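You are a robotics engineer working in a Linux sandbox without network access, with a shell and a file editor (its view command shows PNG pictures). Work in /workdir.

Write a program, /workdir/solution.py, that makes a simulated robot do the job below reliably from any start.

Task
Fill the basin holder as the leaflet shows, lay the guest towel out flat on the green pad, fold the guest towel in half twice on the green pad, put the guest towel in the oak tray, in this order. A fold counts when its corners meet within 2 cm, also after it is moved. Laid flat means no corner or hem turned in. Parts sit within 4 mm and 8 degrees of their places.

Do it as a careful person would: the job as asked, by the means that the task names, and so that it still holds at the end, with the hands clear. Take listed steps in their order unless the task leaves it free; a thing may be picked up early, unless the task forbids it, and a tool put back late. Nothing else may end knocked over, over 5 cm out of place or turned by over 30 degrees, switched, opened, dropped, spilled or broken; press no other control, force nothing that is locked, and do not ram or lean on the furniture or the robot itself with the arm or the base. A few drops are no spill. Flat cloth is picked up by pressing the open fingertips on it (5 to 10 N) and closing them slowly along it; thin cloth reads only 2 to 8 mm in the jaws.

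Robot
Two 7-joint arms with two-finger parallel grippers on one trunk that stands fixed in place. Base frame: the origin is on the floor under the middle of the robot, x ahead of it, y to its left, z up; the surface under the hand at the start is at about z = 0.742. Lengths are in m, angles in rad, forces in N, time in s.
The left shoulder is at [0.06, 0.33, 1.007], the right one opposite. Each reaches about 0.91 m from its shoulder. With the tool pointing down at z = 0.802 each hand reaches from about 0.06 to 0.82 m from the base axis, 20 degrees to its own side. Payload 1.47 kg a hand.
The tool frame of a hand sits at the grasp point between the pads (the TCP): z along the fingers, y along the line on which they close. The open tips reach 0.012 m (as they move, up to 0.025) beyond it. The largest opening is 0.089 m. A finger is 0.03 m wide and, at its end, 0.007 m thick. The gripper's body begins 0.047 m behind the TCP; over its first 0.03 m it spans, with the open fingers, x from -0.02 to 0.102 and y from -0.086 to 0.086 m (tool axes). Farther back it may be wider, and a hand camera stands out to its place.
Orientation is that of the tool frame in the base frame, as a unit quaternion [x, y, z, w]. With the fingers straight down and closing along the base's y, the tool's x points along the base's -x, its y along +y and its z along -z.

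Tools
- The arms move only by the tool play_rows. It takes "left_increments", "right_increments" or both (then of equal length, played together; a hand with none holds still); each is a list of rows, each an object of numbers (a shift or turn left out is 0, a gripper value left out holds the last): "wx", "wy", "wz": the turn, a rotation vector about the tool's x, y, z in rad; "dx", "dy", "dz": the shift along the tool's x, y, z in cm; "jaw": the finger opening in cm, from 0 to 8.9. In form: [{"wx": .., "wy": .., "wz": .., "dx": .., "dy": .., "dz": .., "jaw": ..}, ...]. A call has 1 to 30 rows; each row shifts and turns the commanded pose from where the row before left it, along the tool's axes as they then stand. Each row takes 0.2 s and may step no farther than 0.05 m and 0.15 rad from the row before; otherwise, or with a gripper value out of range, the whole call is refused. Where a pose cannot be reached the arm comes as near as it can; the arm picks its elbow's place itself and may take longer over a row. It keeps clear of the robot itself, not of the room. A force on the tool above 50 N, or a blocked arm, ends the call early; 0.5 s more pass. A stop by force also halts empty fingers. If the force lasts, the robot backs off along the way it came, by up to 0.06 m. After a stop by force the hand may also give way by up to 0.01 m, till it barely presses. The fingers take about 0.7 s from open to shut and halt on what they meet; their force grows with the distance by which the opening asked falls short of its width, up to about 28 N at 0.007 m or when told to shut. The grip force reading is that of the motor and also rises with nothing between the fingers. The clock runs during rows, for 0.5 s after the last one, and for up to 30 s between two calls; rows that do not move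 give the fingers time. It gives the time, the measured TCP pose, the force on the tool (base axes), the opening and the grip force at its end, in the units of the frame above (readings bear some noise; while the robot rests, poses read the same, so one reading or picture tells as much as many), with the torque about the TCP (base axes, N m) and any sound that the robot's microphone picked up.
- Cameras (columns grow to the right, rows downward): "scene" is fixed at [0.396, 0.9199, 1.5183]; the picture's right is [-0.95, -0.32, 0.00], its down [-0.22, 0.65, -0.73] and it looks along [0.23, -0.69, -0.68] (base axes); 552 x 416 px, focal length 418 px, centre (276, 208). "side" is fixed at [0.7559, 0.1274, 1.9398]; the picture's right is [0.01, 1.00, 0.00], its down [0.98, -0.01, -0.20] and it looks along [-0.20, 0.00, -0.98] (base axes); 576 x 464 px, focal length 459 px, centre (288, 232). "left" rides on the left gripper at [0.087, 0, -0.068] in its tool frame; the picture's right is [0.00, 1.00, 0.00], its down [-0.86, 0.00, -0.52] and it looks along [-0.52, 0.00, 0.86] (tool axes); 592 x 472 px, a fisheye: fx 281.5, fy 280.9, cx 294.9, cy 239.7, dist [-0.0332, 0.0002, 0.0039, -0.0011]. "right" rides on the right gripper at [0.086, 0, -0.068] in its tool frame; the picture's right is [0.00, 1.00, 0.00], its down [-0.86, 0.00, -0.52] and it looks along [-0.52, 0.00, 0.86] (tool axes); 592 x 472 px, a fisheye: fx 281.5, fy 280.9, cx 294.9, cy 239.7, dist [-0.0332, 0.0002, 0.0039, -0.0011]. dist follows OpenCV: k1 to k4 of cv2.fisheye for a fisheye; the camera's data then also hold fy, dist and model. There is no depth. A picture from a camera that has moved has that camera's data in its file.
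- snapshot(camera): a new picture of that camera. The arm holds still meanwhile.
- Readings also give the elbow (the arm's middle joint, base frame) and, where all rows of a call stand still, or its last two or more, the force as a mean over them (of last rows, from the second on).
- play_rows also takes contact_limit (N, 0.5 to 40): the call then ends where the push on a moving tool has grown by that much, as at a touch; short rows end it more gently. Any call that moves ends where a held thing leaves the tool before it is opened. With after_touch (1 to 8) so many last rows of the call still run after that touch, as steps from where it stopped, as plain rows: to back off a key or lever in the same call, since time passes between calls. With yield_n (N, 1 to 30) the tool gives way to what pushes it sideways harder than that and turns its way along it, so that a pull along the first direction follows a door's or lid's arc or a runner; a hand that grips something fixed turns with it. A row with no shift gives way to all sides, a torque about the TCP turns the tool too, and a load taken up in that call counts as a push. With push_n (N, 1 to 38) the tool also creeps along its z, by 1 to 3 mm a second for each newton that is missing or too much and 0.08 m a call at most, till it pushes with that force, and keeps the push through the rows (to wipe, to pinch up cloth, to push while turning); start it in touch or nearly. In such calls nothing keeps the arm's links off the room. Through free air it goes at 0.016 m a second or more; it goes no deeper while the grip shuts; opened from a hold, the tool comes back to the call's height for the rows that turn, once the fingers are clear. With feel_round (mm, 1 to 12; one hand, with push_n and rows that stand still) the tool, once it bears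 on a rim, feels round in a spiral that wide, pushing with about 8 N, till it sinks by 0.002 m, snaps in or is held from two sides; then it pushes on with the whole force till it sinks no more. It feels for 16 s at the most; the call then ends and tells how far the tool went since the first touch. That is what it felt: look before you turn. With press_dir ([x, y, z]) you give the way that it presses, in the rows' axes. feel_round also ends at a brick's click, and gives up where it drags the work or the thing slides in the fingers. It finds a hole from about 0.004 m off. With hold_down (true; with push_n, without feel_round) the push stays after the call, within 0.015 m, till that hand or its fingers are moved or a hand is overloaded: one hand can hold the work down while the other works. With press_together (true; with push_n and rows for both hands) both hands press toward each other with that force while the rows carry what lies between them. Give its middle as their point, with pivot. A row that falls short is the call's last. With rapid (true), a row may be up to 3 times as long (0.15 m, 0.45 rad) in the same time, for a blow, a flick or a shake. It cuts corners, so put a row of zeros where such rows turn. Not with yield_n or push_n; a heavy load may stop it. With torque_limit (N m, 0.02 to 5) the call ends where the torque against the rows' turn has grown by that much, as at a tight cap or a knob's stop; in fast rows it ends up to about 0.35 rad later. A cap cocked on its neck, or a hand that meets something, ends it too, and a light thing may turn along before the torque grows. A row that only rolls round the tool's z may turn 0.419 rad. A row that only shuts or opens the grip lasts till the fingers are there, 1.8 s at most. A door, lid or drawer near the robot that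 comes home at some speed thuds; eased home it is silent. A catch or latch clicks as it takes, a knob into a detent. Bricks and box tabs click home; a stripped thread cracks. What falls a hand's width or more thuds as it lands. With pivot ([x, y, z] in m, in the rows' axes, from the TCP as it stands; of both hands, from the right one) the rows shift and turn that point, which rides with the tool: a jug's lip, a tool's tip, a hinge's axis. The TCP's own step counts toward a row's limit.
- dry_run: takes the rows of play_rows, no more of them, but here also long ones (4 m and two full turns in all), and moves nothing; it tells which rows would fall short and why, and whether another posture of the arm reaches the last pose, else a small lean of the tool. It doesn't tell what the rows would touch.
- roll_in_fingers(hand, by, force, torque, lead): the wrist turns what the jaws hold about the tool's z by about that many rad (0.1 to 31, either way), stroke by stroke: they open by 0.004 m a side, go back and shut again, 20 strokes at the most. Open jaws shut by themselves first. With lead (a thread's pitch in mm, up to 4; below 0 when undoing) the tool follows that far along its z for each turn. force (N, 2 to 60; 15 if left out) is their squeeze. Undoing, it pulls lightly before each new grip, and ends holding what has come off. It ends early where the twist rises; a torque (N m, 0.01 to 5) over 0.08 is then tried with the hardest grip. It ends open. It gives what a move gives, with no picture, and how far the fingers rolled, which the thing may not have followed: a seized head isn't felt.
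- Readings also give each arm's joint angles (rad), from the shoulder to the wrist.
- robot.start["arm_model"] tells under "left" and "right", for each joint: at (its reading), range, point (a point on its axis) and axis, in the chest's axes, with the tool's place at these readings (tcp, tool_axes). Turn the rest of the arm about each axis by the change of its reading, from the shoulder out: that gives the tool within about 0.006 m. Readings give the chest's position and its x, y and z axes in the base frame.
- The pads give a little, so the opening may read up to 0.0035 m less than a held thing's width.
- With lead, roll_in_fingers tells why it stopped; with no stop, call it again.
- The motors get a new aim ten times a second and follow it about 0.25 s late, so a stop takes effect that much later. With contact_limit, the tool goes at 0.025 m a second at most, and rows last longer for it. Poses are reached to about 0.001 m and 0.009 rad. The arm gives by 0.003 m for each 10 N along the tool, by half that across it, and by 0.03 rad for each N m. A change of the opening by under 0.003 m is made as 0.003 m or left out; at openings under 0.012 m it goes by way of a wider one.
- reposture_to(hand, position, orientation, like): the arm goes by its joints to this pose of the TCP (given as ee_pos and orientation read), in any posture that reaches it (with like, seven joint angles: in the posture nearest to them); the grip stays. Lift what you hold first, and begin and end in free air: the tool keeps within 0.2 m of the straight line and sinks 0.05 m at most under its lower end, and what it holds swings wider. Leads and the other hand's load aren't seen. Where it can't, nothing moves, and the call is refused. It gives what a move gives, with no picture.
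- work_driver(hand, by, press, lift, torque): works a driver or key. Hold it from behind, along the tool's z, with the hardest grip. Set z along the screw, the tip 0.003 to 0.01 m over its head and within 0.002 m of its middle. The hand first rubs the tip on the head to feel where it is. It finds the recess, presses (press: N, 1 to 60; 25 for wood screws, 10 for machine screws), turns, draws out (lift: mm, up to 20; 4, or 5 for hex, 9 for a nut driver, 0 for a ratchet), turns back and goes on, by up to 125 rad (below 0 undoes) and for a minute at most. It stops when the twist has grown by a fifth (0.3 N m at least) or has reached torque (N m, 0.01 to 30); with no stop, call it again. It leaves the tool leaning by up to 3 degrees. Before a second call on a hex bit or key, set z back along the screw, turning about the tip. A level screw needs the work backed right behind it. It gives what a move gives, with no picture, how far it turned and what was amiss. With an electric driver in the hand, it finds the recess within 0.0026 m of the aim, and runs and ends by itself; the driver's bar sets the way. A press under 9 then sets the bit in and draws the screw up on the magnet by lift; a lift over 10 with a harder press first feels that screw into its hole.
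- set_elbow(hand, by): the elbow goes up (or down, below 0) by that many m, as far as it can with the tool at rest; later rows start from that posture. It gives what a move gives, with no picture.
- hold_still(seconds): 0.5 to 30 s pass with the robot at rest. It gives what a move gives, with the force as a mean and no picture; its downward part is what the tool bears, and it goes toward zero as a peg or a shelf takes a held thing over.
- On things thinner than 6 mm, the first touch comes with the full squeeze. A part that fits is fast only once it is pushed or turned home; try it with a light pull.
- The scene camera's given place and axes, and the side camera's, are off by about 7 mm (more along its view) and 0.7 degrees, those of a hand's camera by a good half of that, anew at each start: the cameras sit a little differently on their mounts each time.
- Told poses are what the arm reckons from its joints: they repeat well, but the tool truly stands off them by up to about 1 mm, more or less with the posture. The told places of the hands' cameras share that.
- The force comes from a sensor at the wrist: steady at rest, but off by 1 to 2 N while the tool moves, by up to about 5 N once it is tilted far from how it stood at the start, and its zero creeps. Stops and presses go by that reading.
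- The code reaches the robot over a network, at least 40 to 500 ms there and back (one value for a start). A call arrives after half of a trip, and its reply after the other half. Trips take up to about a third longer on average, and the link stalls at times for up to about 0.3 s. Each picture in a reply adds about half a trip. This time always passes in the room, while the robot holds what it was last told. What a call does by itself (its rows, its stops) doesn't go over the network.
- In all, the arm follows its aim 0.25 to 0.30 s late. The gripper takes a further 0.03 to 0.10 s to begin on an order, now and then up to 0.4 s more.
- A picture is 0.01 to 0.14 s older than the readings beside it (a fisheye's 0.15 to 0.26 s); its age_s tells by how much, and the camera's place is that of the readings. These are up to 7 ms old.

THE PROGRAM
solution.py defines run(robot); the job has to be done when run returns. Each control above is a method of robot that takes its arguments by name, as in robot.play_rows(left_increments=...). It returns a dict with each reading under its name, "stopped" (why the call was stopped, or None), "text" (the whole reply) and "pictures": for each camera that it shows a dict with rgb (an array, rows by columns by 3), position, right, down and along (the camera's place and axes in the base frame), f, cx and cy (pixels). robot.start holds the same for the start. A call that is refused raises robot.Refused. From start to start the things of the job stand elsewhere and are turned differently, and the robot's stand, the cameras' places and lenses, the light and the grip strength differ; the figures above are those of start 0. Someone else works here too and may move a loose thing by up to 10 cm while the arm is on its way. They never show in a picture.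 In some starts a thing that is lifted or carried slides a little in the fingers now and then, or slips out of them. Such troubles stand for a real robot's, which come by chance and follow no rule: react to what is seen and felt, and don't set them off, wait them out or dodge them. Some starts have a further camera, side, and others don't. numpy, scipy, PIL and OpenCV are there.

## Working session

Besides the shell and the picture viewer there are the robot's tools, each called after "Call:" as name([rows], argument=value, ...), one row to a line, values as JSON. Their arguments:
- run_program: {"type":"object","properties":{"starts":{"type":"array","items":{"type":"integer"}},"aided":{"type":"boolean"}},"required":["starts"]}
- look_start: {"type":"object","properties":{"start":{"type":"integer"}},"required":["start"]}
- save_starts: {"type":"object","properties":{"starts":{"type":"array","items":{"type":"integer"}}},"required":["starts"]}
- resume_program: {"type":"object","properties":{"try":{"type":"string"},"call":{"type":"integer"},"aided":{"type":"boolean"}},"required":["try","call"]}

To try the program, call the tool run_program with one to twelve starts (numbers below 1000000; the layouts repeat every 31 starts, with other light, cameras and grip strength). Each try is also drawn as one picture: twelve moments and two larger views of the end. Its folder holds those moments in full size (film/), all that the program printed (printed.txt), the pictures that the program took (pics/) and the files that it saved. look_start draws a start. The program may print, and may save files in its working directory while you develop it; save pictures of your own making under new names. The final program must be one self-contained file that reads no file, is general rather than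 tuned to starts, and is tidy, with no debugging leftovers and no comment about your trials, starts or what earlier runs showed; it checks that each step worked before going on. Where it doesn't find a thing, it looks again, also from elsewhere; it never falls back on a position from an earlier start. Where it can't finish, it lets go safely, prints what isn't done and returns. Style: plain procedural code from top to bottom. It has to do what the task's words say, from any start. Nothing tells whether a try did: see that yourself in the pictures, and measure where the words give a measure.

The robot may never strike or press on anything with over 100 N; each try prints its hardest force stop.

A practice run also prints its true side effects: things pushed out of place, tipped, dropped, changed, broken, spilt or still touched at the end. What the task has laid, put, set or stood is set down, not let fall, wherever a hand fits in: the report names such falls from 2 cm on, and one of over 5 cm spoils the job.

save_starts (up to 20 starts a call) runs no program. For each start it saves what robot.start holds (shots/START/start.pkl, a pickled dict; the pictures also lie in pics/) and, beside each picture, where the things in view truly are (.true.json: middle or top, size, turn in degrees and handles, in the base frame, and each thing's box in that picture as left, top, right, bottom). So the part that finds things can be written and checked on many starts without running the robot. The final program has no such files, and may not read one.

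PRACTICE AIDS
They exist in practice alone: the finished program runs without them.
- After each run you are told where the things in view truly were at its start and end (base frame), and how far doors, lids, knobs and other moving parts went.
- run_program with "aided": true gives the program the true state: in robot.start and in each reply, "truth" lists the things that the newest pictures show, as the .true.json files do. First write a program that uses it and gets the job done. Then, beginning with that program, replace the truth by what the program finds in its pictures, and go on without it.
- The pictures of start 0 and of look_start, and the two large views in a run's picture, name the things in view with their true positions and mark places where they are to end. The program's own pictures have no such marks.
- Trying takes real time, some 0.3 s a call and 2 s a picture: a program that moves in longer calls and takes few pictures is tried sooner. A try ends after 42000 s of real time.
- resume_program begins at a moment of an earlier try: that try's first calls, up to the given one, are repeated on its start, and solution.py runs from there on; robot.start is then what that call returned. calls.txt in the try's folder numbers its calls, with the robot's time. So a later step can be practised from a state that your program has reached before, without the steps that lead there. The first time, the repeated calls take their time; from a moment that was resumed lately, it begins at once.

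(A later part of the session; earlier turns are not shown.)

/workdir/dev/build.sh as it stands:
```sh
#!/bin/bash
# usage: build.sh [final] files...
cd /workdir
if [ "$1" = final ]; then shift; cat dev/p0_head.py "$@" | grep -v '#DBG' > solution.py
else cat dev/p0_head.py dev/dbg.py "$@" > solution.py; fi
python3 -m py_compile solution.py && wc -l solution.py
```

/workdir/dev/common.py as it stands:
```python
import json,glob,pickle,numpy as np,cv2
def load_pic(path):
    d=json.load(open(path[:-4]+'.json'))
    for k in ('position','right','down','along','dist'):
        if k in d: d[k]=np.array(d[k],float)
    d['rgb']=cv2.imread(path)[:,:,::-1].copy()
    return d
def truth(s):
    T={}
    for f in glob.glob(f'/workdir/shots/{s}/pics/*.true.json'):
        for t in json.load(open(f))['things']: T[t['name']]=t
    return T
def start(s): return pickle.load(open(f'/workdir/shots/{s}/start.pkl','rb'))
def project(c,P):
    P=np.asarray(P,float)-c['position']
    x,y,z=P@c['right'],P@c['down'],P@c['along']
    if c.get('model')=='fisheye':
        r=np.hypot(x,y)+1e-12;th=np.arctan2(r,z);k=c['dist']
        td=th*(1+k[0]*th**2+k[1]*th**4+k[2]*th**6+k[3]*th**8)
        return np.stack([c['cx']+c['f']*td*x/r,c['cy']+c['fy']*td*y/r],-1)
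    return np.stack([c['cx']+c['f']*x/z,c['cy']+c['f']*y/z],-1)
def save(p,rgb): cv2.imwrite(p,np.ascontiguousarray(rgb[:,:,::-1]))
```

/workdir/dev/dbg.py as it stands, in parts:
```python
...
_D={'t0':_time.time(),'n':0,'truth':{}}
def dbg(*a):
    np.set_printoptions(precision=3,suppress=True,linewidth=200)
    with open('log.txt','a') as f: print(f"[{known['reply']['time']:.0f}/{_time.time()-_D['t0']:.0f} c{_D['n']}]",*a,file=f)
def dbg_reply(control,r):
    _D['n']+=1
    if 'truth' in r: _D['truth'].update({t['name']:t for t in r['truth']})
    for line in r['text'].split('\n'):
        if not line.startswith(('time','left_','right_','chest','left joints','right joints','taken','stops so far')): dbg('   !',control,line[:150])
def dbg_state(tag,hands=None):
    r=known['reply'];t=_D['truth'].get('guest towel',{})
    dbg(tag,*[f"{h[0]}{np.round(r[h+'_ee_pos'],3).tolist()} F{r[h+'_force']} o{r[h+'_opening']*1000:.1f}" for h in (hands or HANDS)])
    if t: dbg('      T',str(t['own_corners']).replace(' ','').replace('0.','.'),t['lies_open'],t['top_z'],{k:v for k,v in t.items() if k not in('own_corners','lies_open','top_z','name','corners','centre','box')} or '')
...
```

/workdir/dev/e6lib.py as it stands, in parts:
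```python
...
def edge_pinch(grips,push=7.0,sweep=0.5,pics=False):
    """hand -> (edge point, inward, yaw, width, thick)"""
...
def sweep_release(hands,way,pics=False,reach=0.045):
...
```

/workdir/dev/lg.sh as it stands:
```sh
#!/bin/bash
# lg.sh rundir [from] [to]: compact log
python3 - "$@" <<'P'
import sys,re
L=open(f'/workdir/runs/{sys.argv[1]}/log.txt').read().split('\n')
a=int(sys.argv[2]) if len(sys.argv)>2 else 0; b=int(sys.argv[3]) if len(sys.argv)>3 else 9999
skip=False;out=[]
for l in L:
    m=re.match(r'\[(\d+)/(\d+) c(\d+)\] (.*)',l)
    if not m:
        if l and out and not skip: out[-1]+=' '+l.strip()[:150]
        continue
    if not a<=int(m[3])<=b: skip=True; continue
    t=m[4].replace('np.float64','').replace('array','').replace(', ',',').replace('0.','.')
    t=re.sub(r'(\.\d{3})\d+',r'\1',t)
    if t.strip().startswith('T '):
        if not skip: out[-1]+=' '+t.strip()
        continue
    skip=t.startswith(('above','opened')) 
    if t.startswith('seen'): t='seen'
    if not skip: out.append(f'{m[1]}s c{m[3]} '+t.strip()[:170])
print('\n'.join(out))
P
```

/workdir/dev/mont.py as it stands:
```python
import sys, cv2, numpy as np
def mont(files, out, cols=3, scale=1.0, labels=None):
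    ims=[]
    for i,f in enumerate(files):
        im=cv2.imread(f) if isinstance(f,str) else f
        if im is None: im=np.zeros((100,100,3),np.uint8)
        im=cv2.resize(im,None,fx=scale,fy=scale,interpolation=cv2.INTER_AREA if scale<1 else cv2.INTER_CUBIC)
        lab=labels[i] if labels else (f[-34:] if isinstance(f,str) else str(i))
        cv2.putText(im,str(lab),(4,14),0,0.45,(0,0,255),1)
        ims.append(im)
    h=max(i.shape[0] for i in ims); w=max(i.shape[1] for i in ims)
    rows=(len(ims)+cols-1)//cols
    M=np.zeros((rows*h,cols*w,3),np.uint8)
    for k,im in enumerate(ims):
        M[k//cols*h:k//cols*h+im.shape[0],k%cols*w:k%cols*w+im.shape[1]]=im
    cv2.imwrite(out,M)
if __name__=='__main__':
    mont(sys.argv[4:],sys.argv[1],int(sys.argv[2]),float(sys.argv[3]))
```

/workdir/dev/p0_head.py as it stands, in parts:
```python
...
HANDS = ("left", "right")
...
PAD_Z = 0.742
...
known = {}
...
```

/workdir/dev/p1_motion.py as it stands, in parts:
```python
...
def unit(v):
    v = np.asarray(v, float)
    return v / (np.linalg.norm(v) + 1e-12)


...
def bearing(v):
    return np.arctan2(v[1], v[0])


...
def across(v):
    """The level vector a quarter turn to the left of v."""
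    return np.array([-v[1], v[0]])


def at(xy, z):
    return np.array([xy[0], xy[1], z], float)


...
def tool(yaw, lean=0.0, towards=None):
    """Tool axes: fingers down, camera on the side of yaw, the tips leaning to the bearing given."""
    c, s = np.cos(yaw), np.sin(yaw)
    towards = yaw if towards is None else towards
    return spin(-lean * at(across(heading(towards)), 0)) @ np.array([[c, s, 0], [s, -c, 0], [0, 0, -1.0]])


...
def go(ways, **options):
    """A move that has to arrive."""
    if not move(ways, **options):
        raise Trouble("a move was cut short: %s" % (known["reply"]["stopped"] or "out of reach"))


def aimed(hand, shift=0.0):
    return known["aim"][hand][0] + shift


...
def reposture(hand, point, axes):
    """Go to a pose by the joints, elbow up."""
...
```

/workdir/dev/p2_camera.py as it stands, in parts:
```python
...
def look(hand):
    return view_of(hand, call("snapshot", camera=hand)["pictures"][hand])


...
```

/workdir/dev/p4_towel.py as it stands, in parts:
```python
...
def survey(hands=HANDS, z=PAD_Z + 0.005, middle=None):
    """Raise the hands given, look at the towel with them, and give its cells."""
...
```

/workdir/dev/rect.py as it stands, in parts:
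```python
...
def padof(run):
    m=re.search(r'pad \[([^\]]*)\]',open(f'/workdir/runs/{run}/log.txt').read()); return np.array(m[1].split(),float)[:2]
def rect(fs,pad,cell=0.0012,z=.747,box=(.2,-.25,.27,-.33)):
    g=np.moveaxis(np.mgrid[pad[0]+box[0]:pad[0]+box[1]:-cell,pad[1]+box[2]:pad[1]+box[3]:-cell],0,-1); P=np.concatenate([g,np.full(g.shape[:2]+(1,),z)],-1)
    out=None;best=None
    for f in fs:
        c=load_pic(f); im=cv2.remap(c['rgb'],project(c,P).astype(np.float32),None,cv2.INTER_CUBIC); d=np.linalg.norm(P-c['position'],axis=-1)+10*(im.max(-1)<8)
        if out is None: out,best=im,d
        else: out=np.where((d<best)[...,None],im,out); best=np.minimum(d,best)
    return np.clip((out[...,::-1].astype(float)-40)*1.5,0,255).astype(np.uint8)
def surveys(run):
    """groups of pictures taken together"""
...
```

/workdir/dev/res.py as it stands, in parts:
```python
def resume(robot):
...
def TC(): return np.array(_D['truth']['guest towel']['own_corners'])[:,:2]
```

```bash
cd /workdir; dev/lg.sh $(ls runs | tail -1)
```

```text
117s c0 pad [ .527 -.1    .005]
117s c0 calibrated [527.0,-10.3,5.1,2.6,-14.4,-6.3,-26.7,2.3,-2.4,9.4,-5.7,-.1,-2.4,-4.0,-4.3,2057.9]
119s c4 seen T [[.432,.134,.746],[.668,.109,.745],[.669,-.313,.746],[.412,-.295,.746]] .95 .764
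128s c7 shut l[.635,.09,.774] F[4.3,.0,6.8] o6.3 r[.636,-.294,.773] F[3.9,-.1,7.5] o4.8 T [[.432,.134,.746],[.633,.099,.743],[.635,-.311,.752],[.412,-.295,.746]] .91 .768
131s c8 lifted l[.63,.089,.797] F[-.5,.1,-.3] o4.8 r[.631,-.294,.796] F[.3,.5,.0] o4.4 T [[.432,.134,.746],[.626,.101,.748],[.63,-.312,.775],[.412,-.295,.746]] .89 .791
136s c12 hung l[.739,.102,.998] F[-.6,-2.4,-.5] o4.8 r[.74,-.303,.998] F[.1,2.4,.1] o4.4 T [[.734,.124,.748],[.753,.111,.95],[.744,-.32,.977],[.682,-.301,.745]] .25 .993
139s c13 laid l[.469,.102,.778] F[2.4,-3.5,2.7] o4.8 r[.464,-.303,.781] F[.3,3.1,-.1] o4.4 T [[.691,.13,.745],[.49,.115,.75],[.465,-.32,.76],[.682,-.301,.745]] .84 .776
141s c14 open1 l[.47,.101,.779] F[-.4,-.3,-.1] o21.6 r[.466,-.303,.781] F[.4,.2,.2] o21.6 T [[.691,.13,.745],[.498,.112,.751],[.469,-.307,.78],[.682,-.301,.745]] .87 .78
143s c17 open2 l[.445,.103,.775] F[-.3,-.1,.0] o59.6 r[.445,-.303,.782] F[.3,.1,.3] o59.6 T [[.691,.13,.745],[.488,.108,.751],[.431,-.313,.754],[.682,-.301,.745]] .92 .775
146s c20 swept l[.391,.104,.816] F[-.7,-.2,-.2] o59.6 r[.391,-.303,.823] F[.2,.1,-.3] o59.6 T [[.691,.13,.745],[.417,.115,.754],[.431,-.313,.754],[.682,-.301,.745]] .96 .766
149s c23 seen T [[.691,.13,.745],[.417,.115,.754],[.431,-.313,.754],[.682,-.301,.745]] .96 .766
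157s c26 shut l[.651,.11,.773] F[3.6,-2.4,5.1] o4.4 r[.643,-.282,.769] F[5.4,.2,6.2] o1.7 T [[.65,.132,.744],[.417,.115,.754],[.431,-.313,.754],[.643,-.288,.745]] .87 .763
159s c27 lifted l[.649,.112,.798] F[.0,-.5,-.2] o4.4 r[.64,-.283,.796] F[.2,.9,-.6] o8.8 T [[.647,.133,.769],[.417,.115,.754],[.431,-.313,.754],[.638,-.288,.772]] .84 .791
163s c30 over l[.455,.099,.786] F[.1,-.7,.5] o4.4 r[.469,-.295,.786] F[.1,.8,.2] o8.8 T [[.456,.121,.757],[.417,.115,.754],[.431,-.313,.753],[.469,-.301,.762]] .48 .782
164s c31 open1 l[.455,.099,.785] F[-.5,-.1,.1] o22.5 r[.469,-.295,.786] F[.0,.2,.2] o22.1 T [[.464,.115,.758],[.417,.115,.754],[.431,-.313,.753],[.469,-.301,.76]] .49 .776
166s c34 open2 l[.435,.099,.785] F[-.3,.0,-.2] o6.5 r[.448,-.295,.786] F[.0,-.2,.0] o6.1 T [[.417,.116,.757],[.416,.115,.751],[.432,-.312,.754],[.427,-.306,.776]] .5 .776
169s c37 swept l[.38,.099,.826] F[-.7,-.3,-.2] o6.5 r[.394,-.295,.826] F[.3,.2,.2] o6.1 T [[.417,.116,.757],[.416,.115,.751],[.431,-.312,.752],[.418,-.306,.769]] .5 .769
172s c40 seen T [[.417,.116,.757],[.416,.115,.751],[.431,-.312,.752],[.418,-.306,.769]] .5 .769
```

```bash
cd /workdir; ls runs/010_start25/pics | grep png | tr '\n' ' '; python3 - <<'P'
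import sys,glob; sys.path.insert(0,'dev')
from mont import mont
from rect import *
import cv2
G=surveys('010_start25'); print([[f[-13:] for f in g] for g in G])
pad=padof('010_start25')
ims=[rect(G[i],pad,0.0011) for i in (0,4,8) if i<len(G)]
mont(ims,'v/a.png',3,1.0)
P
```

```text
064_right.png 068_left.png 069_right.png 076_left.png 077_right.png 083_left.png 084_right.png 087_left.png 088_right.png 091_left.png 092_right.png 098_left.png 099_right.png 103_left.png 104_right.png 106_left.png 107_right.png 111_left.png 112_right.png [['064_right.png'], ['/068_left.png', '069_right.png'], ['/076_left.png', '077_right.png'], ['/083_left.png', '084_right.png'], ['/087_left.png', '088_right.png'], ['/091_left.png', '092_right.png'], ['/098_left.png', '099_right.png'], ['/103_left.png', '104_right.png'], ['/106_left.png', '107_right.png'], ['/111_left.png', '112_right.png']]
```

View /workdir/v/a.png

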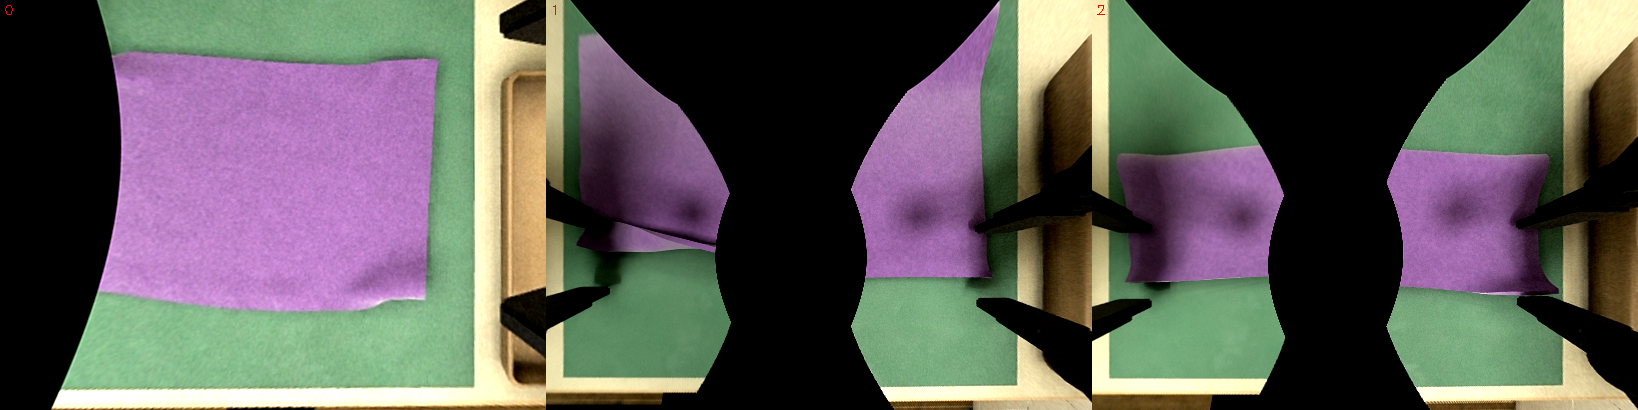

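```bash
cd /workdir; python3 dev/rect.py 2 0.001 010_25:5 010_25:9
```

```text
(no output)
```

View /workdir/v/a.png

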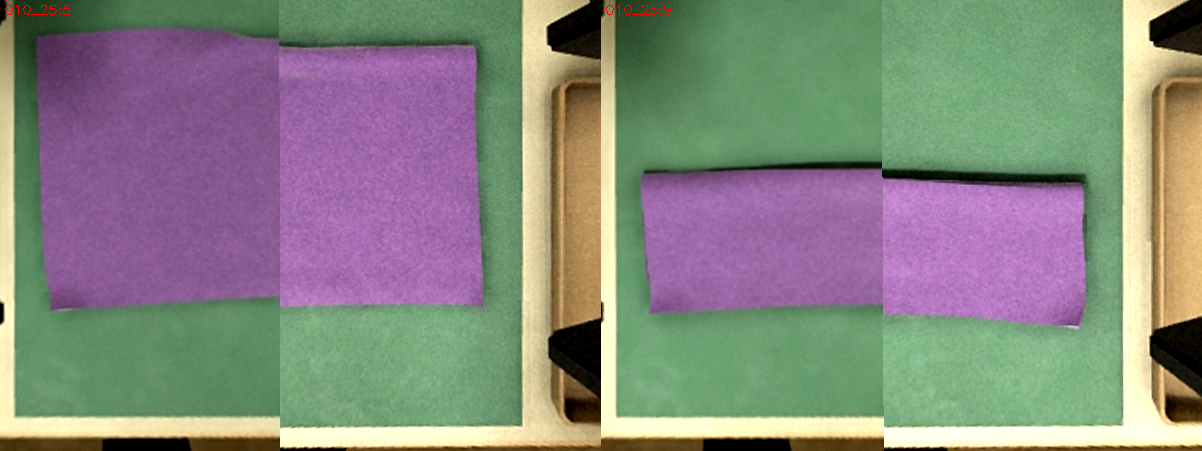

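```bash
cd /workdir
cat dev/map.py; python3 dev/map.py
```

```text
import sys; sys.path.insert(0,'dev')
from common import *
from mont import mont
ims=[];S=300
def px(p): return (int((0.8-p[1])*S*0.75),int((1.12-p[0])*S*0.75))
def box(im,c,size,yaw,col):
    a=np.radians(yaw);u=np.array([np.cos(a),np.sin(a)]);v=np.array([-u[1],u[0]])
    P=[np.array(c[:2])+i*u*size[0]/2+j*v*size[1]/2 for i,j in((1,1),(1,-1),(-1,-1),(-1,1))]
    cv2.polylines(im,[np.array([px(p) for p in P])],True,col,1,cv2.LINE_AA); return np.array(P)
for s in range(31):
    T=truth(s); T={**(truth(s+31) if s<9 else {}),**T}; im=np.full((200,310,3),255,np.uint8)
    pad=T['green pad']['top'] if 'green pad' in T else (np.array(T['oak tray']['centre'])+[.04,.39,0] if 'oak tray' in T else np.array(T['guest towel']['centre'])+[.04,.05,0])
    box(im,pad,[.44,.5],0,(0,160,0))
    for n,t in T.items():
        if 'size' in t and 'centre' in t:
            col={'basin holder':(0,80,200),'oak tray':(0,80,120)}.get(n,(200,0,0))
            P=box(im,t['centre'],t['size'],t['yaw'],col)
            if n=='basin holder':
                L=P-np.array(pad[:2]); k=np.argmin(L[:,1])
                if L[k,1]<0.27: print(s,np.round(pad[:2],3),np.round(L,2).tolist())
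    t=T.get('guest towel')
    if t:
        cv2.polylines(im,[np.array([px(p) for p in t['corners']])],True,(200,0,200),1)
        cv2.circle(im,px(t['own_corners'][2]),3,(200,0,200),-1)
    ims.append(im)
mont(ims,'v/map.png',6,1.0)
0 [0.578 0.05 ] [[0.06, 0.29], [0.06, 0.22], [-0.18, 0.25], [-0.18, 0.32]]
4 [0.628 0.   ] [[-0.22, 0.31], [-0.21, 0.38], [0.03, 0.34], [0.02, 0.27]]
5 [0.628 0.05 ] [[-0.02, 0.14], [-0.08, 0.16], [-0.01, 0.39], [0.06, 0.37]]
6 [ 0.578 -0.05 ] [[0.1, 0.22], [0.05, 0.16], [-0.14, 0.32], [-0.09, 0.38]]
7 [ 0.578 -0.1  ] [[-0.2, 0.31], [-0.16, 0.37], [0.04, 0.24], [0.0, 0.18]]
9 [0.528 0.   ] [[-0.12, 0.35], [-0.06, 0.39], [0.07, 0.18], [0.01, 0.14]]
10 [0.528 0.   ] [[0.03, 0.34], [0.03, 0.27], [-0.21, 0.28], [-0.21, 0.35]]
11 [0.578 0.05 ] [[-0.19, 0.26], [-0.2, 0.33], [0.04, 0.35], [0.05, 0.28]]
12 [ 0.628 -0.05 ] [[-0.19, 0.35], [-0.13, 0.4], [0.03, 0.22], [-0.02, 0.17]]
14 [0.628 0.   ] [[0.0, 0.35], [0.02, 0.28], [-0.21, 0.21], [-0.23, 0.28]]
17 [0.642 0.088] [[-0.18, 0.26], [-0.25, 0.25], [-0.28, 0.49], [-0.21, 0.5]]
18 [ 0.628 -0.05 ] [[0.07, 0.37], [0.09, 0.3], [-0.15, 0.24], [-0.16, 0.31]]
20 [0.678 0.05 ] [[0.03, 0.33], [0.05, 0.26], [-0.19, 0.2], [-0.21, 0.27]]
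22 [ 0.578 -0.05 ] [[-0.15, 0.31], [-0.12, 0.37], [0.1, 0.26], [0.06, 0.2]]
23 [ 0.678 -0.05 ] [[0.03, 0.14], [-0.03, 0.18], [0.1, 0.39], [0.16, 0.35]]
24 [ 0.528 -0.1  ] [[-0.11, 0.18], [-0.18, 0.18], [-0.2, 0.42], [-0.13, 0.43]]
26 [ 0.678 -0.05 ] [[0.02, 0.35], [0.02, 0.28], [-0.22, 0.26], [-0.23, 0.33]]
27 [0.528 0.   ] [[0.04, 0.31], [0.04, 0.24], [-0.2, 0.24], [-0.2, 0.31]]
28 [0.628 0.   ] [[0.09, 0.31], [0.09, 0.23], [-0.15, 0.22], [-0.16, 0.29]]
30 [0.628 0.   ] [[0.03, 0.15], [-0.04, 0.15], [-0.07, 0.39], [-0.0, 0.4]]
```

View /workdir/v/a.png

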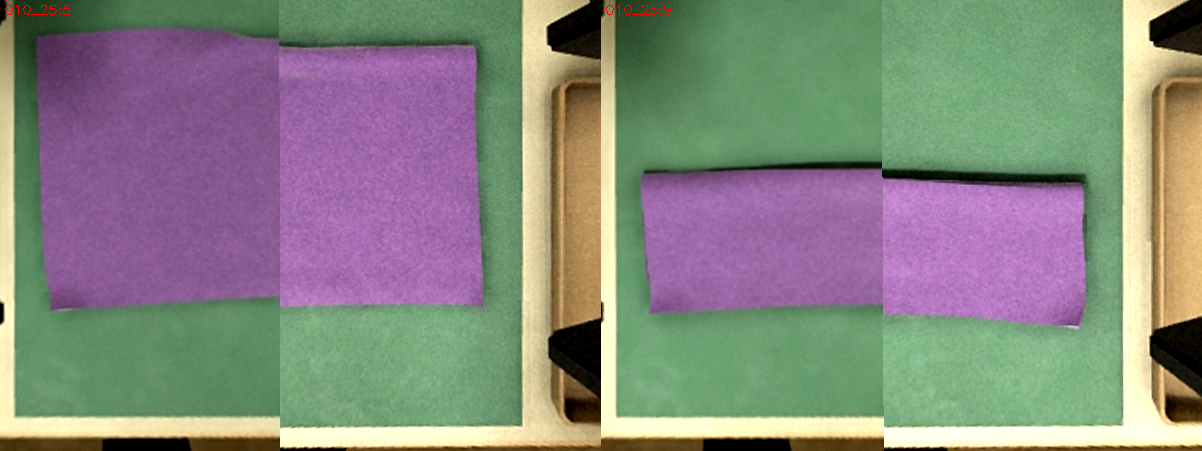

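View /workdir/v/map.png

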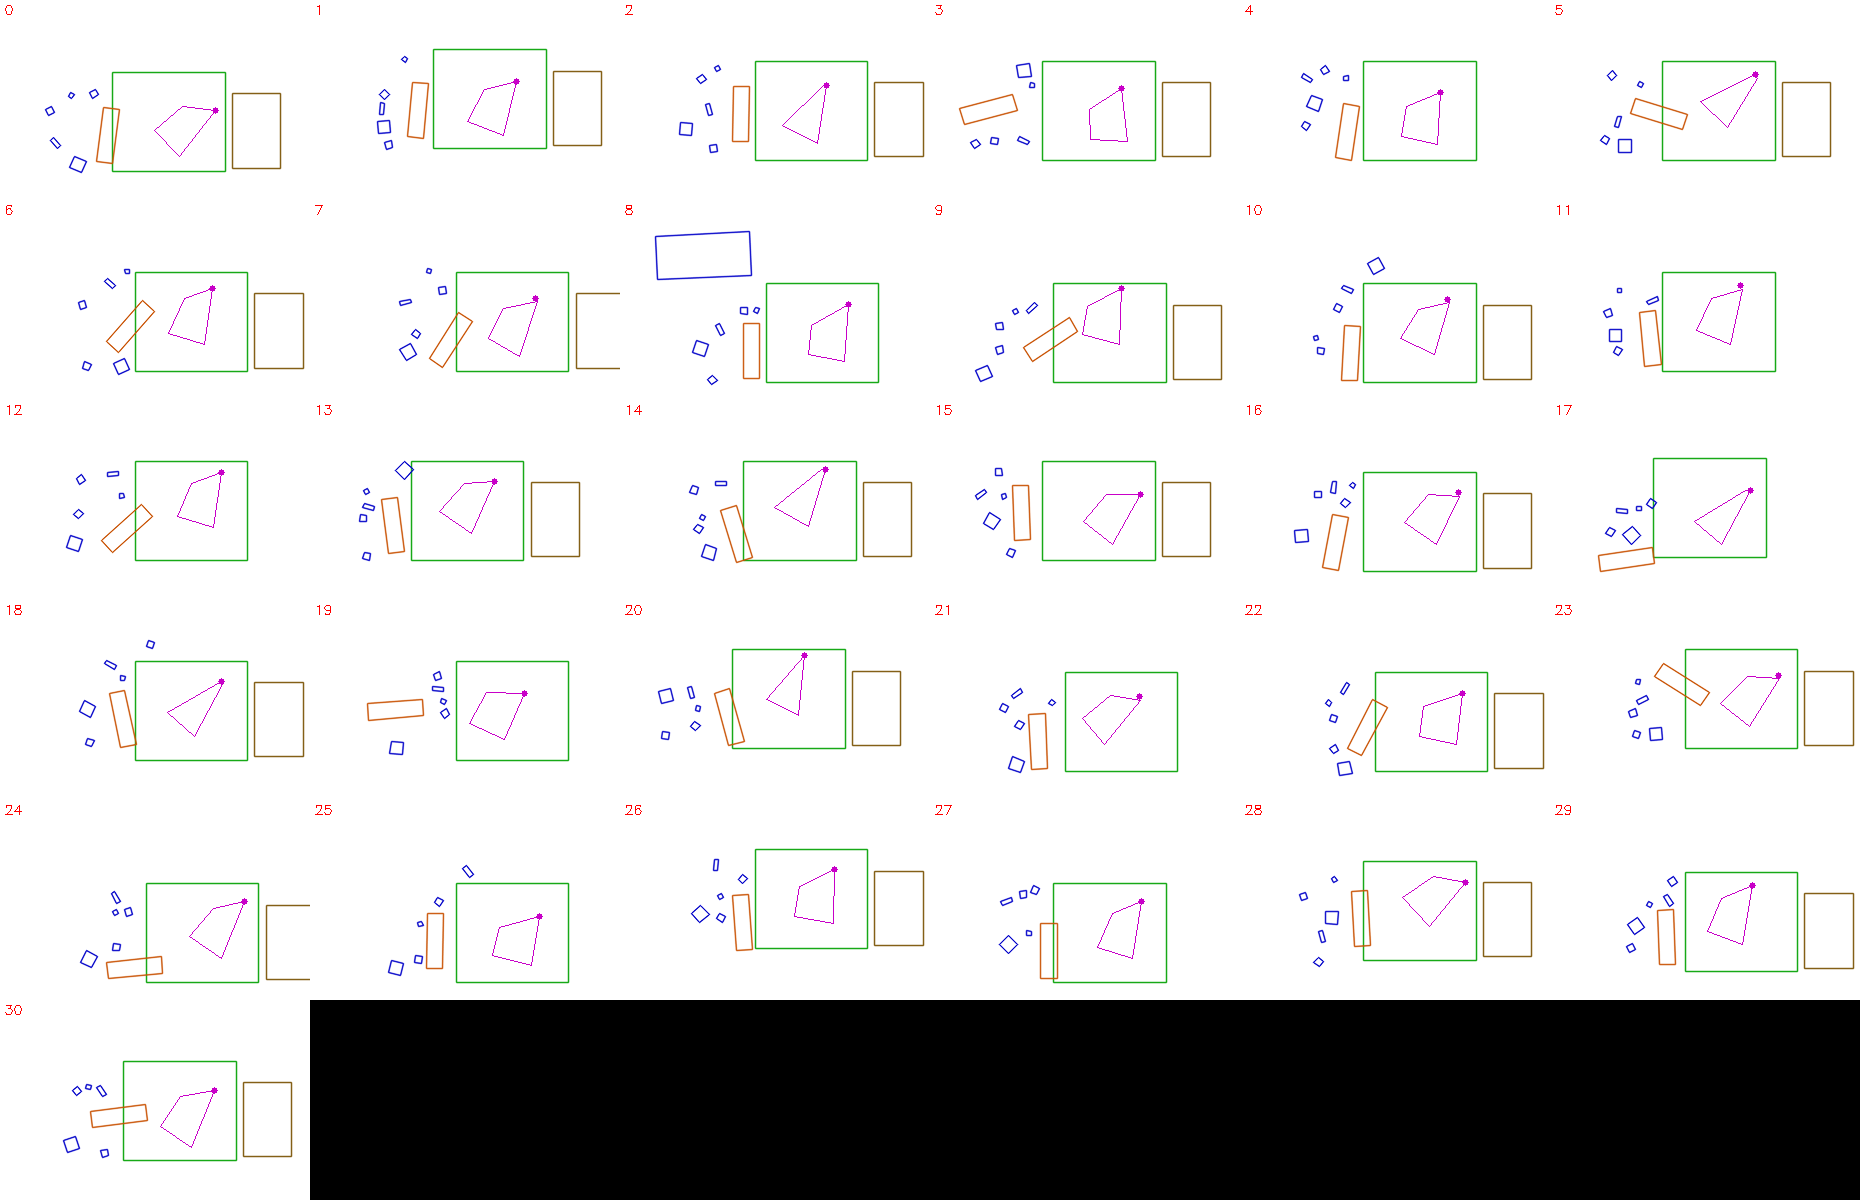

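```bash
cd /workdir; tail -3 runs/010_start25/calls.txt; cat > dev/e7.py <<'P'
def run(robot):
    resume(robot); X=np.array([1.0,0]); Y=np.array([0,1.0]); known['along']=Y
    C=TC(); L=C[C[:,1]>-0.1].mean(0); R=C[C[:,1]<-0.1].mean(0)
    way=unit(R-L); side=across(way)
    go({'left':[(at([0.45,0.36],1.0),tool(-1.57))],'right':[(at([0.48,0.0],0.9),tool(0))]})
    h='right'
    edge_pinch({h:(L+0.055*side,way,bearing(side),0.05,0.011)},pics=True)
    p0=aimed(h)[:2]; p1=R+0.055*side-0.045*way; D=np.linalg.norm(p1-p0); ax=tool(bearing(side))
    go({h:[(at((p0+p1)/2,PAD_Z+0.024+D/2+0.005),ax),at(p1-0.025*way,PAD_Z+0.024+0.024+0.025),at(p1,PAD_Z+0.024+0.024+0.010)]},speed=0.12); dbg_state('over')
    look(h)
    sweep_release([h],way,True); survey()
    C=TC(); E=C.mean(0)
    edge_pinch({h:(E+0.045*side,-way,bearing(side),0.06,0.022)},pics=True)
    tray=np.array([0.488,-0.49]); ax=tool(-np.pi/2)
    end=tray+X*(0.107-0.055-0.02)+0.02*Y*-1
    go({h:[(aimed(h,[0,0.08,0.1]),tool(0)),aimed(h,[0,0.1,0.2]),(at(end-0.19*X,0.746+0.024+0.2),ax)]},speed=0.15,rest=2); dbg_state('hung'); look(h); look('left')
    go({h:[at(end-0.03*X,0.746+0.024+0.024+0.035),at(end,0.746+0.024+0.024+0.012)]},speed=0.12); dbg_state('laid')
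    sweep_release([h],X,True)
    go({h:[(at(tray-0.05*X,0.98),tool(0,0.2))]},rest=2); look(h); dbg_state('end')
P
dev/build.sh dev/p1_motion.py dev/p2_camera.py dev/p4_towel.py dev/res.py dev/e6lib.py dev/e7.py
```

```text
87 171.5 s play_rows
88 171.7 s snapshot
89 172.1 s snapshot
889 solution.py
```

Call:
resume_program(try="010_start25", call=89, aided=true)

```text
start 25: the program crashed; ended at 181 s after 4 calls; force stops 0; side effects: none; picture: runs/011_start25/film.png
truly, at the start (base frame, m): basin holder middle [0.493, 0.244, 0.755], turned -1.0 degrees; toothbrush tube middle [0.569, 0.31, 0.79], turned -70.0 degrees; tooth beaker middle [0.372, 0.418, 0.783], turned -104.0 degrees; mouthwash bottle middle [0.668, 0.228, 0.782], turned 60.0 degrees; hand cream bottle middle [0.411, 0.319, 0.782], turned -98.0 degrees; wrapped soap middle [0.803, 0.098, 0.762], turned -52.0 degrees; guest towel middle [0.484, -0.116, 0.764], its own corners [[0.38, -0.168, 0.745], [0.47, -0.193, 0.753], [0.604, -0.22, 0.745], [0.404, -0.141, 0.803]], 26% lying open; green pad top [0.528, -0.1, 0.742], turned -90.0 degrees; towel tray top [0.488, -0.49, 0.746], turned -90.0 degrees
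truly, at the end (base frame, m): basin holder middle [0.493, 0.244, 0.755], turned -1.0 degrees; toothbrush tube middle [0.569, 0.31, 0.79], turned -70.0 degrees; tooth beaker middle [0.372, 0.418, 0.783], turned -104.0 degrees; mouthwash bottle middle [0.668, 0.228, 0.782], turned 60.0 degrees; hand cream bottle middle [0.411, 0.319, 0.782], turned -98.0 degrees; wrapped soap middle [0.803, 0.098, 0.762], turned -52.0 degrees; guest towel middle [0.487, -0.096, 0.749], its own corners [[0.417, 0.116, 0.757], [0.416, 0.115, 0.751], [0.431, -0.312, 0.752], [0.418, -0.306, 0.769]], 50% lying open; green pad top [0.528, -0.1, 0.742], turned -90.0 degrees; towel tray top [0.488, -0.49, 0.746], turned -90.0 degrees; basin set leaflet middle [0.836, 0.449, 0.873], turned -96.0 degrees
Traceback (most recent call last):
  File "solution.py", line 877, in run
    edge_pinch({h:(L+0.055*side,way,bearing(side),0.05,0.011)},pics=True)
    ~~~~~~~~~~^^^^^^^^^^^^^^^^^^^^^^^^^^^^^^^^^^^^^^^^^^^^^^^^^^^^^^^^^^^
  File "solution.py", line 849, in edge_pinch
    go(ways); press_rows(rows,push); dbg_state('shut',list(grips))
    ~~^^^^^^
  File "solution.py", line 255, in go
    raise Trouble("a move was cut short: %s" % (known["reply"]["stopped"] or "out of reach"))
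<run_path>.Trouble: a move was cut short: out of reach
```

```bash
cd /workdir; dev/lg.sh $(ls runs | tail -1); ls runs/011*/pics | grep png | tr '\n' ' '
```

```text
173s c0 pad [ .527 -.1    .005]
173s c0 calibrated [527.0,-10.3,5.1,2.6,-14.4,-6.3,-26.7,2.3,-2.4,9.4,-5.7,-.1,-2.4,-4.0,-4.3,2057.9]
181s c3 ! play_rows right hand out of reach,approached as far as the arm can: row 2 (row 2: joint 1 at its end (1 is at the shoulder); short by .019 m and .035 rad)
113_right.png 
```

```bash
cd /workdir; cat runs/011_start25/calls.txt | tail -5; ls runs/011_start25 runs/011_start25/film; cat runs/011_start25/pics/113_right.json | head -c 600
```

```text
89 172.1 s snapshot
90 173.4 s hold_still
91 177.4 s play_rows
92 178.8 s play_rows
93 181.1 s play_rows
runs/011_start25:
calls.txt
film
film.png
log.txt
pics
printed.txt
solution.py

runs/011_start25/film:
00_115s.png
01_122s.png
02_129s.png
03_129s.png
04_136s.png
05_143s.png
06_151s.png
07_159s.png
08_169s.png
09_169s.png
10_179s.png
11_181s.png
{"position": [0.5716, -0.2703, 1.0736], "right": [0.9999, 0.0008, -0.0113], "down": [0.0022, -0.9927, 0.1208], "along": [-0.0111, -0.1208, -0.9926], "f": 281.5, "cx": 294.9, "cy": 239.7, "fy": 280.9, "dist": [-0.0332, 0.0002, 0.0039, -0.0011], "model": "fisheye", "age_s": 0.239}
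```

View /workdir/runs/011_start25/film.png

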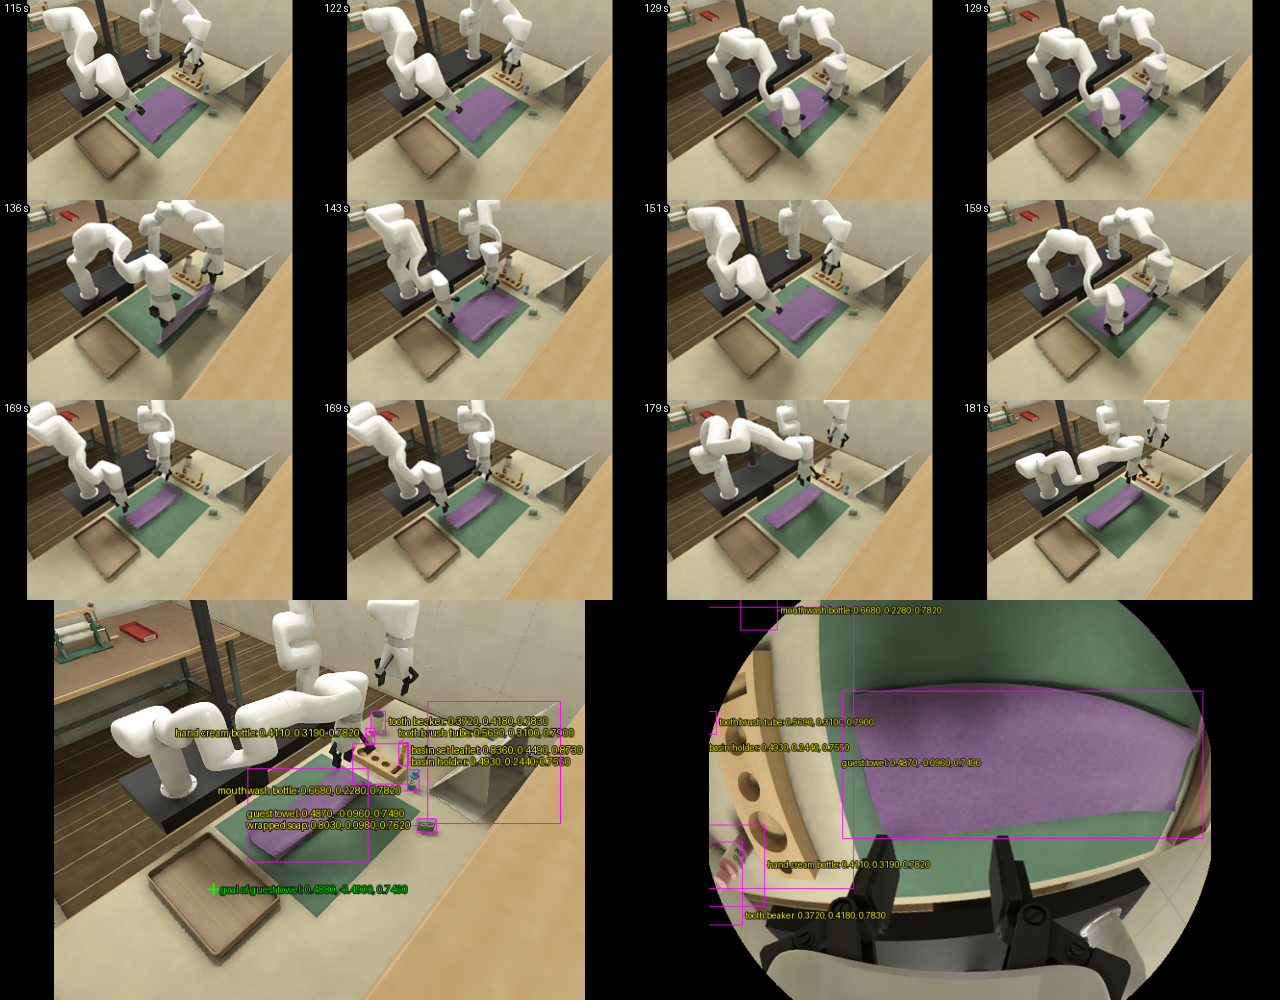

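```bash
cd /workdir; python3 - <<'P'
s=open('dev/dbg.py').read()
s=s.replace("    _D['n']+=1\n","    _D['n']+=1\n    if 'left_ee_pos' in r:\n        with open('joints.txt','a') as f: print(_D['n'],control,*[f\"{h[0]} {np.round(r[h+'_ee_pos'],2).tolist()} {np.round(r[h+'_joint angles'],2).tolist()} e{r[h+'_elbow'][2]:.2f}\".replace(', ',',') for h in HANDS],file=f)\n")
open('dev/dbg.py','w').write(s)
s=open('dev/e7.py').read()
s=s.replace("go({'left':[(at([0.45,0.36],1.0),tool(-1.57))],'right':[(at([0.48,0.0],0.9),tool(0))]})","go({'left':[(at([0.45,0.45],1.05),tool(-1.57))]}); reposture('right',at([0.48,0.05],0.9),tool(0))")
s=s.replace("sweep_release([h],way,True); survey()","sweep_release([h],way,True); survey(); reposture('right',at([0.48,-0.3],0.9),tool(0))")
s=s.replace("def run(robot):","def run(robot):\n    try: run2(robot)\n    except Trouble as e: dbg('TROUBLE',e)\ndef run2(robot):")
open('dev/e7.py','w').write(s)
P
dev/build.sh dev/p1_motion.py dev/p2_camera.py dev/p4_towel.py dev/res.py dev/e6lib.py dev/e7.py
```

```text
894 solution.py
```

Call:
resume_program(try="010_start25", call=89, aided=true)

```text
start 25: the program ran to its end; ended at 237 s after 35 calls; force stops 0; side effects: none; picture: runs/012_start25/film.png
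truly, at the start (base frame, m): basin holder middle [0.493, 0.244, 0.755], turned -1.0 degrees; toothbrush tube middle [0.569, 0.31, 0.79], turned -70.0 degrees; tooth beaker middle [0.372, 0.418, 0.783], turned -104.0 degrees; mouthwash bottle middle [0.668, 0.228, 0.782], turned 60.0 degrees; hand cream bottle middle [0.411, 0.319, 0.782], turned -98.0 degrees; wrapped soap middle [0.803, 0.098, 0.762], turned -52.0 degrees; guest towel middle [0.484, -0.116, 0.764], its own corners [[0.38, -0.168, 0.745], [0.47, -0.193, 0.753], [0.604, -0.22, 0.745], [0.404, -0.141, 0.803]], 26% lying open; green pad top [0.528, -0.1, 0.742], turned -90.0 degrees; towel tray top [0.488, -0.49, 0.746], turned -90.0 degrees
truly, at the end (base frame, m): basin holder middle [0.493, 0.244, 0.755], turned -1.0 degrees; toothbrush tube middle [0.569, 0.31, 0.79], turned -70.0 degrees; tooth beaker middle [0.372, 0.418, 0.783], turned -104.0 degrees; mouthwash bottle middle [0.668, 0.228, 0.782], turned 60.0 degrees; hand cream bottle middle [0.411, 0.319, 0.782], turned -98.0 degrees; wrapped soap middle [0.803, 0.098, 0.762], turned -52.0 degrees; guest towel middle [0.473, -0.518, 0.758], its own corners [[0.59, -0.465, 0.755], [0.588, -0.457, 0.749], [0.553, -0.467, 0.766], [0.571, -0.457, 0.759]], 27% lying open; green pad top [0.528, -0.1, 0.742], turned -90.0 degrees; towel tray top [0.488, -0.49, 0.746], turned -90.0 degrees; oak tray middle [0.488, -0.49, 0.754], turned -90.0 degrees
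```

```bash
cd /workdir; R=$(ls runs | tail -1); dev/lg.sh $R; ls runs/$R/pics | grep png | tr '\n' ' '; cat runs/$R/joints.txt | sed 's/0\././g; s/play_rows//'
```

```text
173s c0 pad [ .527 -.1    .005]
173s c0 calibrated [527.0,-10.3,5.1,2.6,-14.4,-6.3,-26.7,2.3,-2.4,9.4,-5.7,-.1,-2.4,-4.0,-4.3,2057.9]
188s c5 shut r[.474,.079,.776] F[1.9,2.3,6.4] o8.4 T [[.427,.095,.768],[.426,.096,.756],[.431,-.312,.752],[.418,-.306,.769]] .47 .774
189s c6 lifted r[.472,.077,.8] F[.6,-.3,.2] o8.4 T [[.421,.086,.792],[.419,.087,.78],[.431,-.312,.752],[.418,-.306,.769]] .46 .798
195s c8 over l[.452,.448,1.051] F[-.2,-.3,-.4] o88.4 r[.475,-.264,.796] F[.0,1.0,1.3] o8.4 T [[.426,-.253,.792],[.425,-.248,.78],[.431,-.313,.752],[.418,-.306,.768]] .26 .794
197s c10 open1 r[.475,-.264,.796] F[.1,.0,.1] o22.5 T [[.422,-.258,.79],[.422,-.253,.786],[.431,-.313,.752],[.418,-.306,.768]] .26 .802
198s c12 open2 r[.475,-.284,.796] F[.3,.0,-.1] o6.5 T [[.423,-.316,.76],[.416,-.299,.763],[.43,-.313,.747],[.414,-.309,.758]] .26 .788
201s c14 swept r[.476,-.34,.836] F[.7,.1,-.2] o6.5 T [[.423,-.316,.76],[.416,-.299,.763],[.43,-.313,.747],[.414,-.309,.758]] .26 .788
205s c17 seen T [[.423,-.316,.76],[.416,-.299,.763],[.43,-.313,.747],[.414,-.309,.758]] .26 .788
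217s c21 shut r[.465,-.264,.778] F[-2.7,-3.5,5.5] o18.5 T [[.426,-.272,.758],[.415,-.264,.784],[.426,-.259,.746],[.412,-.269,.757]] .23 .794
218s c22 lifted r[.464,-.262,.807] F[-.2,.7,-.4] o18.1 T [[.426,-.269,.787],[.415,-.252,.819],[.426,-.255,.775],[.412,-.267,.785]] .22 .822
224s c24 hung l[.571,.101,.98] F[-.1,-.5,-.1] o88.4 r[.33,-.509,.967] F[.1,.1,-.2] o12.8 T [[.318,-.47,.949],[.354,-.465,.971],[.322,-.473,.926],[.31,-.46,.944]] .07 .974
228s c27 laid l[.571,.101,.98] F[-.2,-.4,-.2] o88.4 r[.521,-.508,.804] F[-1.2,-.3,3.3] o12.8 T [[.51,-.468,.787],[.545,-.464,.808],[.509,-.47,.766],[.501,-.459,.783]] .2 .811
229s c28 open1 r[.52,-.508,.804] F[.7,.0,.9] o22.5 T [[.511,-.467,.787],[.548,-.465,.806],[.506,-.469,.771],[.504,-.456,.785]] .21 .809
231s c30 open2 r[.54,-.508,.804] F[.0,-.2,.3] o6.5 T [[.576,-.466,.779],[.588,-.457,.749],[.552,-.466,.767],[.57,-.458,.766]] .27 .788
234s c32 swept r[.595,-.508,.844] F[.4,.2,.2] o6.5 T [[.59,-.465,.755],[.588,-.457,.749],[.553,-.467,.766],[.571,-.457,.759]] .27 .788
237s c34 end l[.571,.101,.98] F[.0,-.3,-.1] o88.4 r[.438,-.489,.978] F[.0,-.2,.5] o6.5 T [[.59,-.465,.755],[.588,-.457,.749],[.553,-.467,.766],[.571,-.457,.759]] .27 .788
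114_right.png 123_right.png 126_right.png 128_right.png 130_right.png 133_left.png 134_right.png 142_right.png 144_right.png 145_left.png 149_right.png 151_right.png 154_right.png 1  l [.45,.45,1.05] [.28,-.28,-.5,2.05,-.14,1.34,-1.74] e1.30 r [.57,-.32,.98] [1.89,-.44,-1.87,1.85,.0,1.17,-1.58] e1.26
2 reposture_to l [.45,.45,1.05] [.28,-.28,-.5,2.05,-.14,1.34,-1.74] e1.30 r [.48,.05,.9] [.73,.38,.01,1.74,-.0,1.02,.74] e1.26
3  l [.45,.45,1.05] [.28,-.28,-.5,2.05,-.14,1.34,-1.74] e1.30 r [.48,.05,.9] [.73,.38,.01,1.74,-.0,1.02,.74] e1.26
4  l [.45,.45,1.05] [.28,-.28,-.5,2.05,-.14,1.34,-1.74] e1.30 r [.47,.1,.78] [.87,.78,-.01,1.44,-.16,1.09,.92] e1.18
5  l [.45,.45,1.05] [.28,-.28,-.5,2.05,-.14,1.34,-1.74] e1.30 r [.47,.08,.78] [.85,.72,-.02,1.56,-.17,1.02,.9] e1.19
6  l [.45,.45,1.05] [.28,-.28,-.5,2.05,-.14,1.34,-1.74] e1.30 r [.47,.08,.8] [.84,.68,-.02,1.55,-.16,1.08,.9] e1.20
8  l [.45,.45,1.05] [.28,-.28,-.5,2.05,-.14,1.34,-1.74] e1.30 r [.48,-.26,.8] [.36,.15,-.2,2.42,.05,.58,.11] e1.29
10  l [.45,.45,1.05] [.28,-.28,-.5,2.05,-.14,1.34,-1.74] e1.30 r [.48,-.26,.8] [.36,.15,-.2,2.42,.05,.58,.11] e1.29
12  l [.45,.45,1.05] [.28,-.28,-.5,2.05,-.14,1.34,-1.74] e1.30 r [.48,-.28,.8] [.33,.15,-.22,2.43,.06,.58,.06] e1.29
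14  l [.45,.45,1.05] [.28,-.28,-.5,2.05,-.14,1.34,-1.74] e1.30 r [.48,-.34,.84] [.25,.04,-.27,2.41,.01,.7,-.04] e1.30
15  l [.57,.1,.98] [.5,.21,-.24,1.81,.52,1.07,-1.54] e1.28 r [.57,-.32,.97] [.15,.18,-.33,1.84,.49,1.26,-1.92] e1.29
18 reposture_to l [.57,.1,.98] [.5,.21,-.24,1.81,.52,1.07,-1.54] e1.28 r [.48,-.3,.9] [.08,-.08,-.0,2.33,.0,.89,.07] e1.30
19  l [.57,.1,.98] [.5,.21,-.24,1.81,.52,1.07,-1.54] e1.28 r [.48,-.3,.9] [.08,-.07,-.0,2.33,.0,.88,.07] e1.30
20  l [.57,.1,.98] [.5,.21,-.24,1.81,.52,1.07,-1.54] e1.28 r [.47,-.3,.78] [.03,.19,-.08,2.43,.66,.66,-.62] e1.28
21  l [.57,.1,.98] [.5,.21,-.24,1.81,.52,1.07,-1.54] e1.28 r [.46,-.26,.78] [.08,.19,-.04,2.44,.68,.62,-.56] e1.29
22  l [.57,.1,.98] [.5,.21,-.24,1.81,.52,1.07,-1.54] e1.28 r [.46,-.26,.81] [.08,.11,-.05,2.44,.62,.68,-.48] e1.29
24  l [.57,.1,.98] [.5,.21,-.24,1.81,.52,1.07,-1.54] e1.28 r [.33,-.51,.97] [-.35,-.51,-.21,2.51,-.11,1.14,1.08] e1.29
27  l [.57,.1,.98] [.5,.21,-.24,1.81,.52,1.07,-1.54] e1.28 r [.52,-.51,.8] [-.24,.33,-.13,2.13,.07,.69,1.15] e1.27
28  l [.57,.1,.98] [.5,.21,-.24,1.81,.52,1.07,-1.54] e1.28 r [.52,-.51,.8] [-.24,.32,-.13,2.14,.07,.69,1.15] e1.27
30  l [.57,.1,.98] [.5,.21,-.24,1.81,.52,1.07,-1.54] e1.28 r [.54,-.51,.8] [-.23,.38,-.13,2.06,.08,.71,1.16] e1.26
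32  l [.57,.1,.98] [.5,.21,-.24,1.81,.52,1.07,-1.54] e1.28 r [.59,-.51,.84] [-.21,.45,-.13,1.81,.07,.89,1.2] e1.25
33  l [.57,.1,.98] [.5,.21,-.24,1.81,.52,1.07,-1.54] e1.28 r [.44,-.49,.98] [-.26,-.34,-.17,2.41,.04,.89,-.44] e1.30
```

```bash
cd /workdir; python3 - <<'P'
import sys; sys.path.insert(0,'dev')
from mont import mont
import cv2
fs=[f'runs/012_start25/pics/{n}.png' for n in ('123_right','126_right','130_right','134_right','142_right','149_right','151_right','154_right')]
ims=[cv2.imread(f)[20:400,90:510] for f in fs]
mont(ims,'v/a.png',4,0.95,[f[-13:] for f in fs])
P
```

```text
(no output)
```

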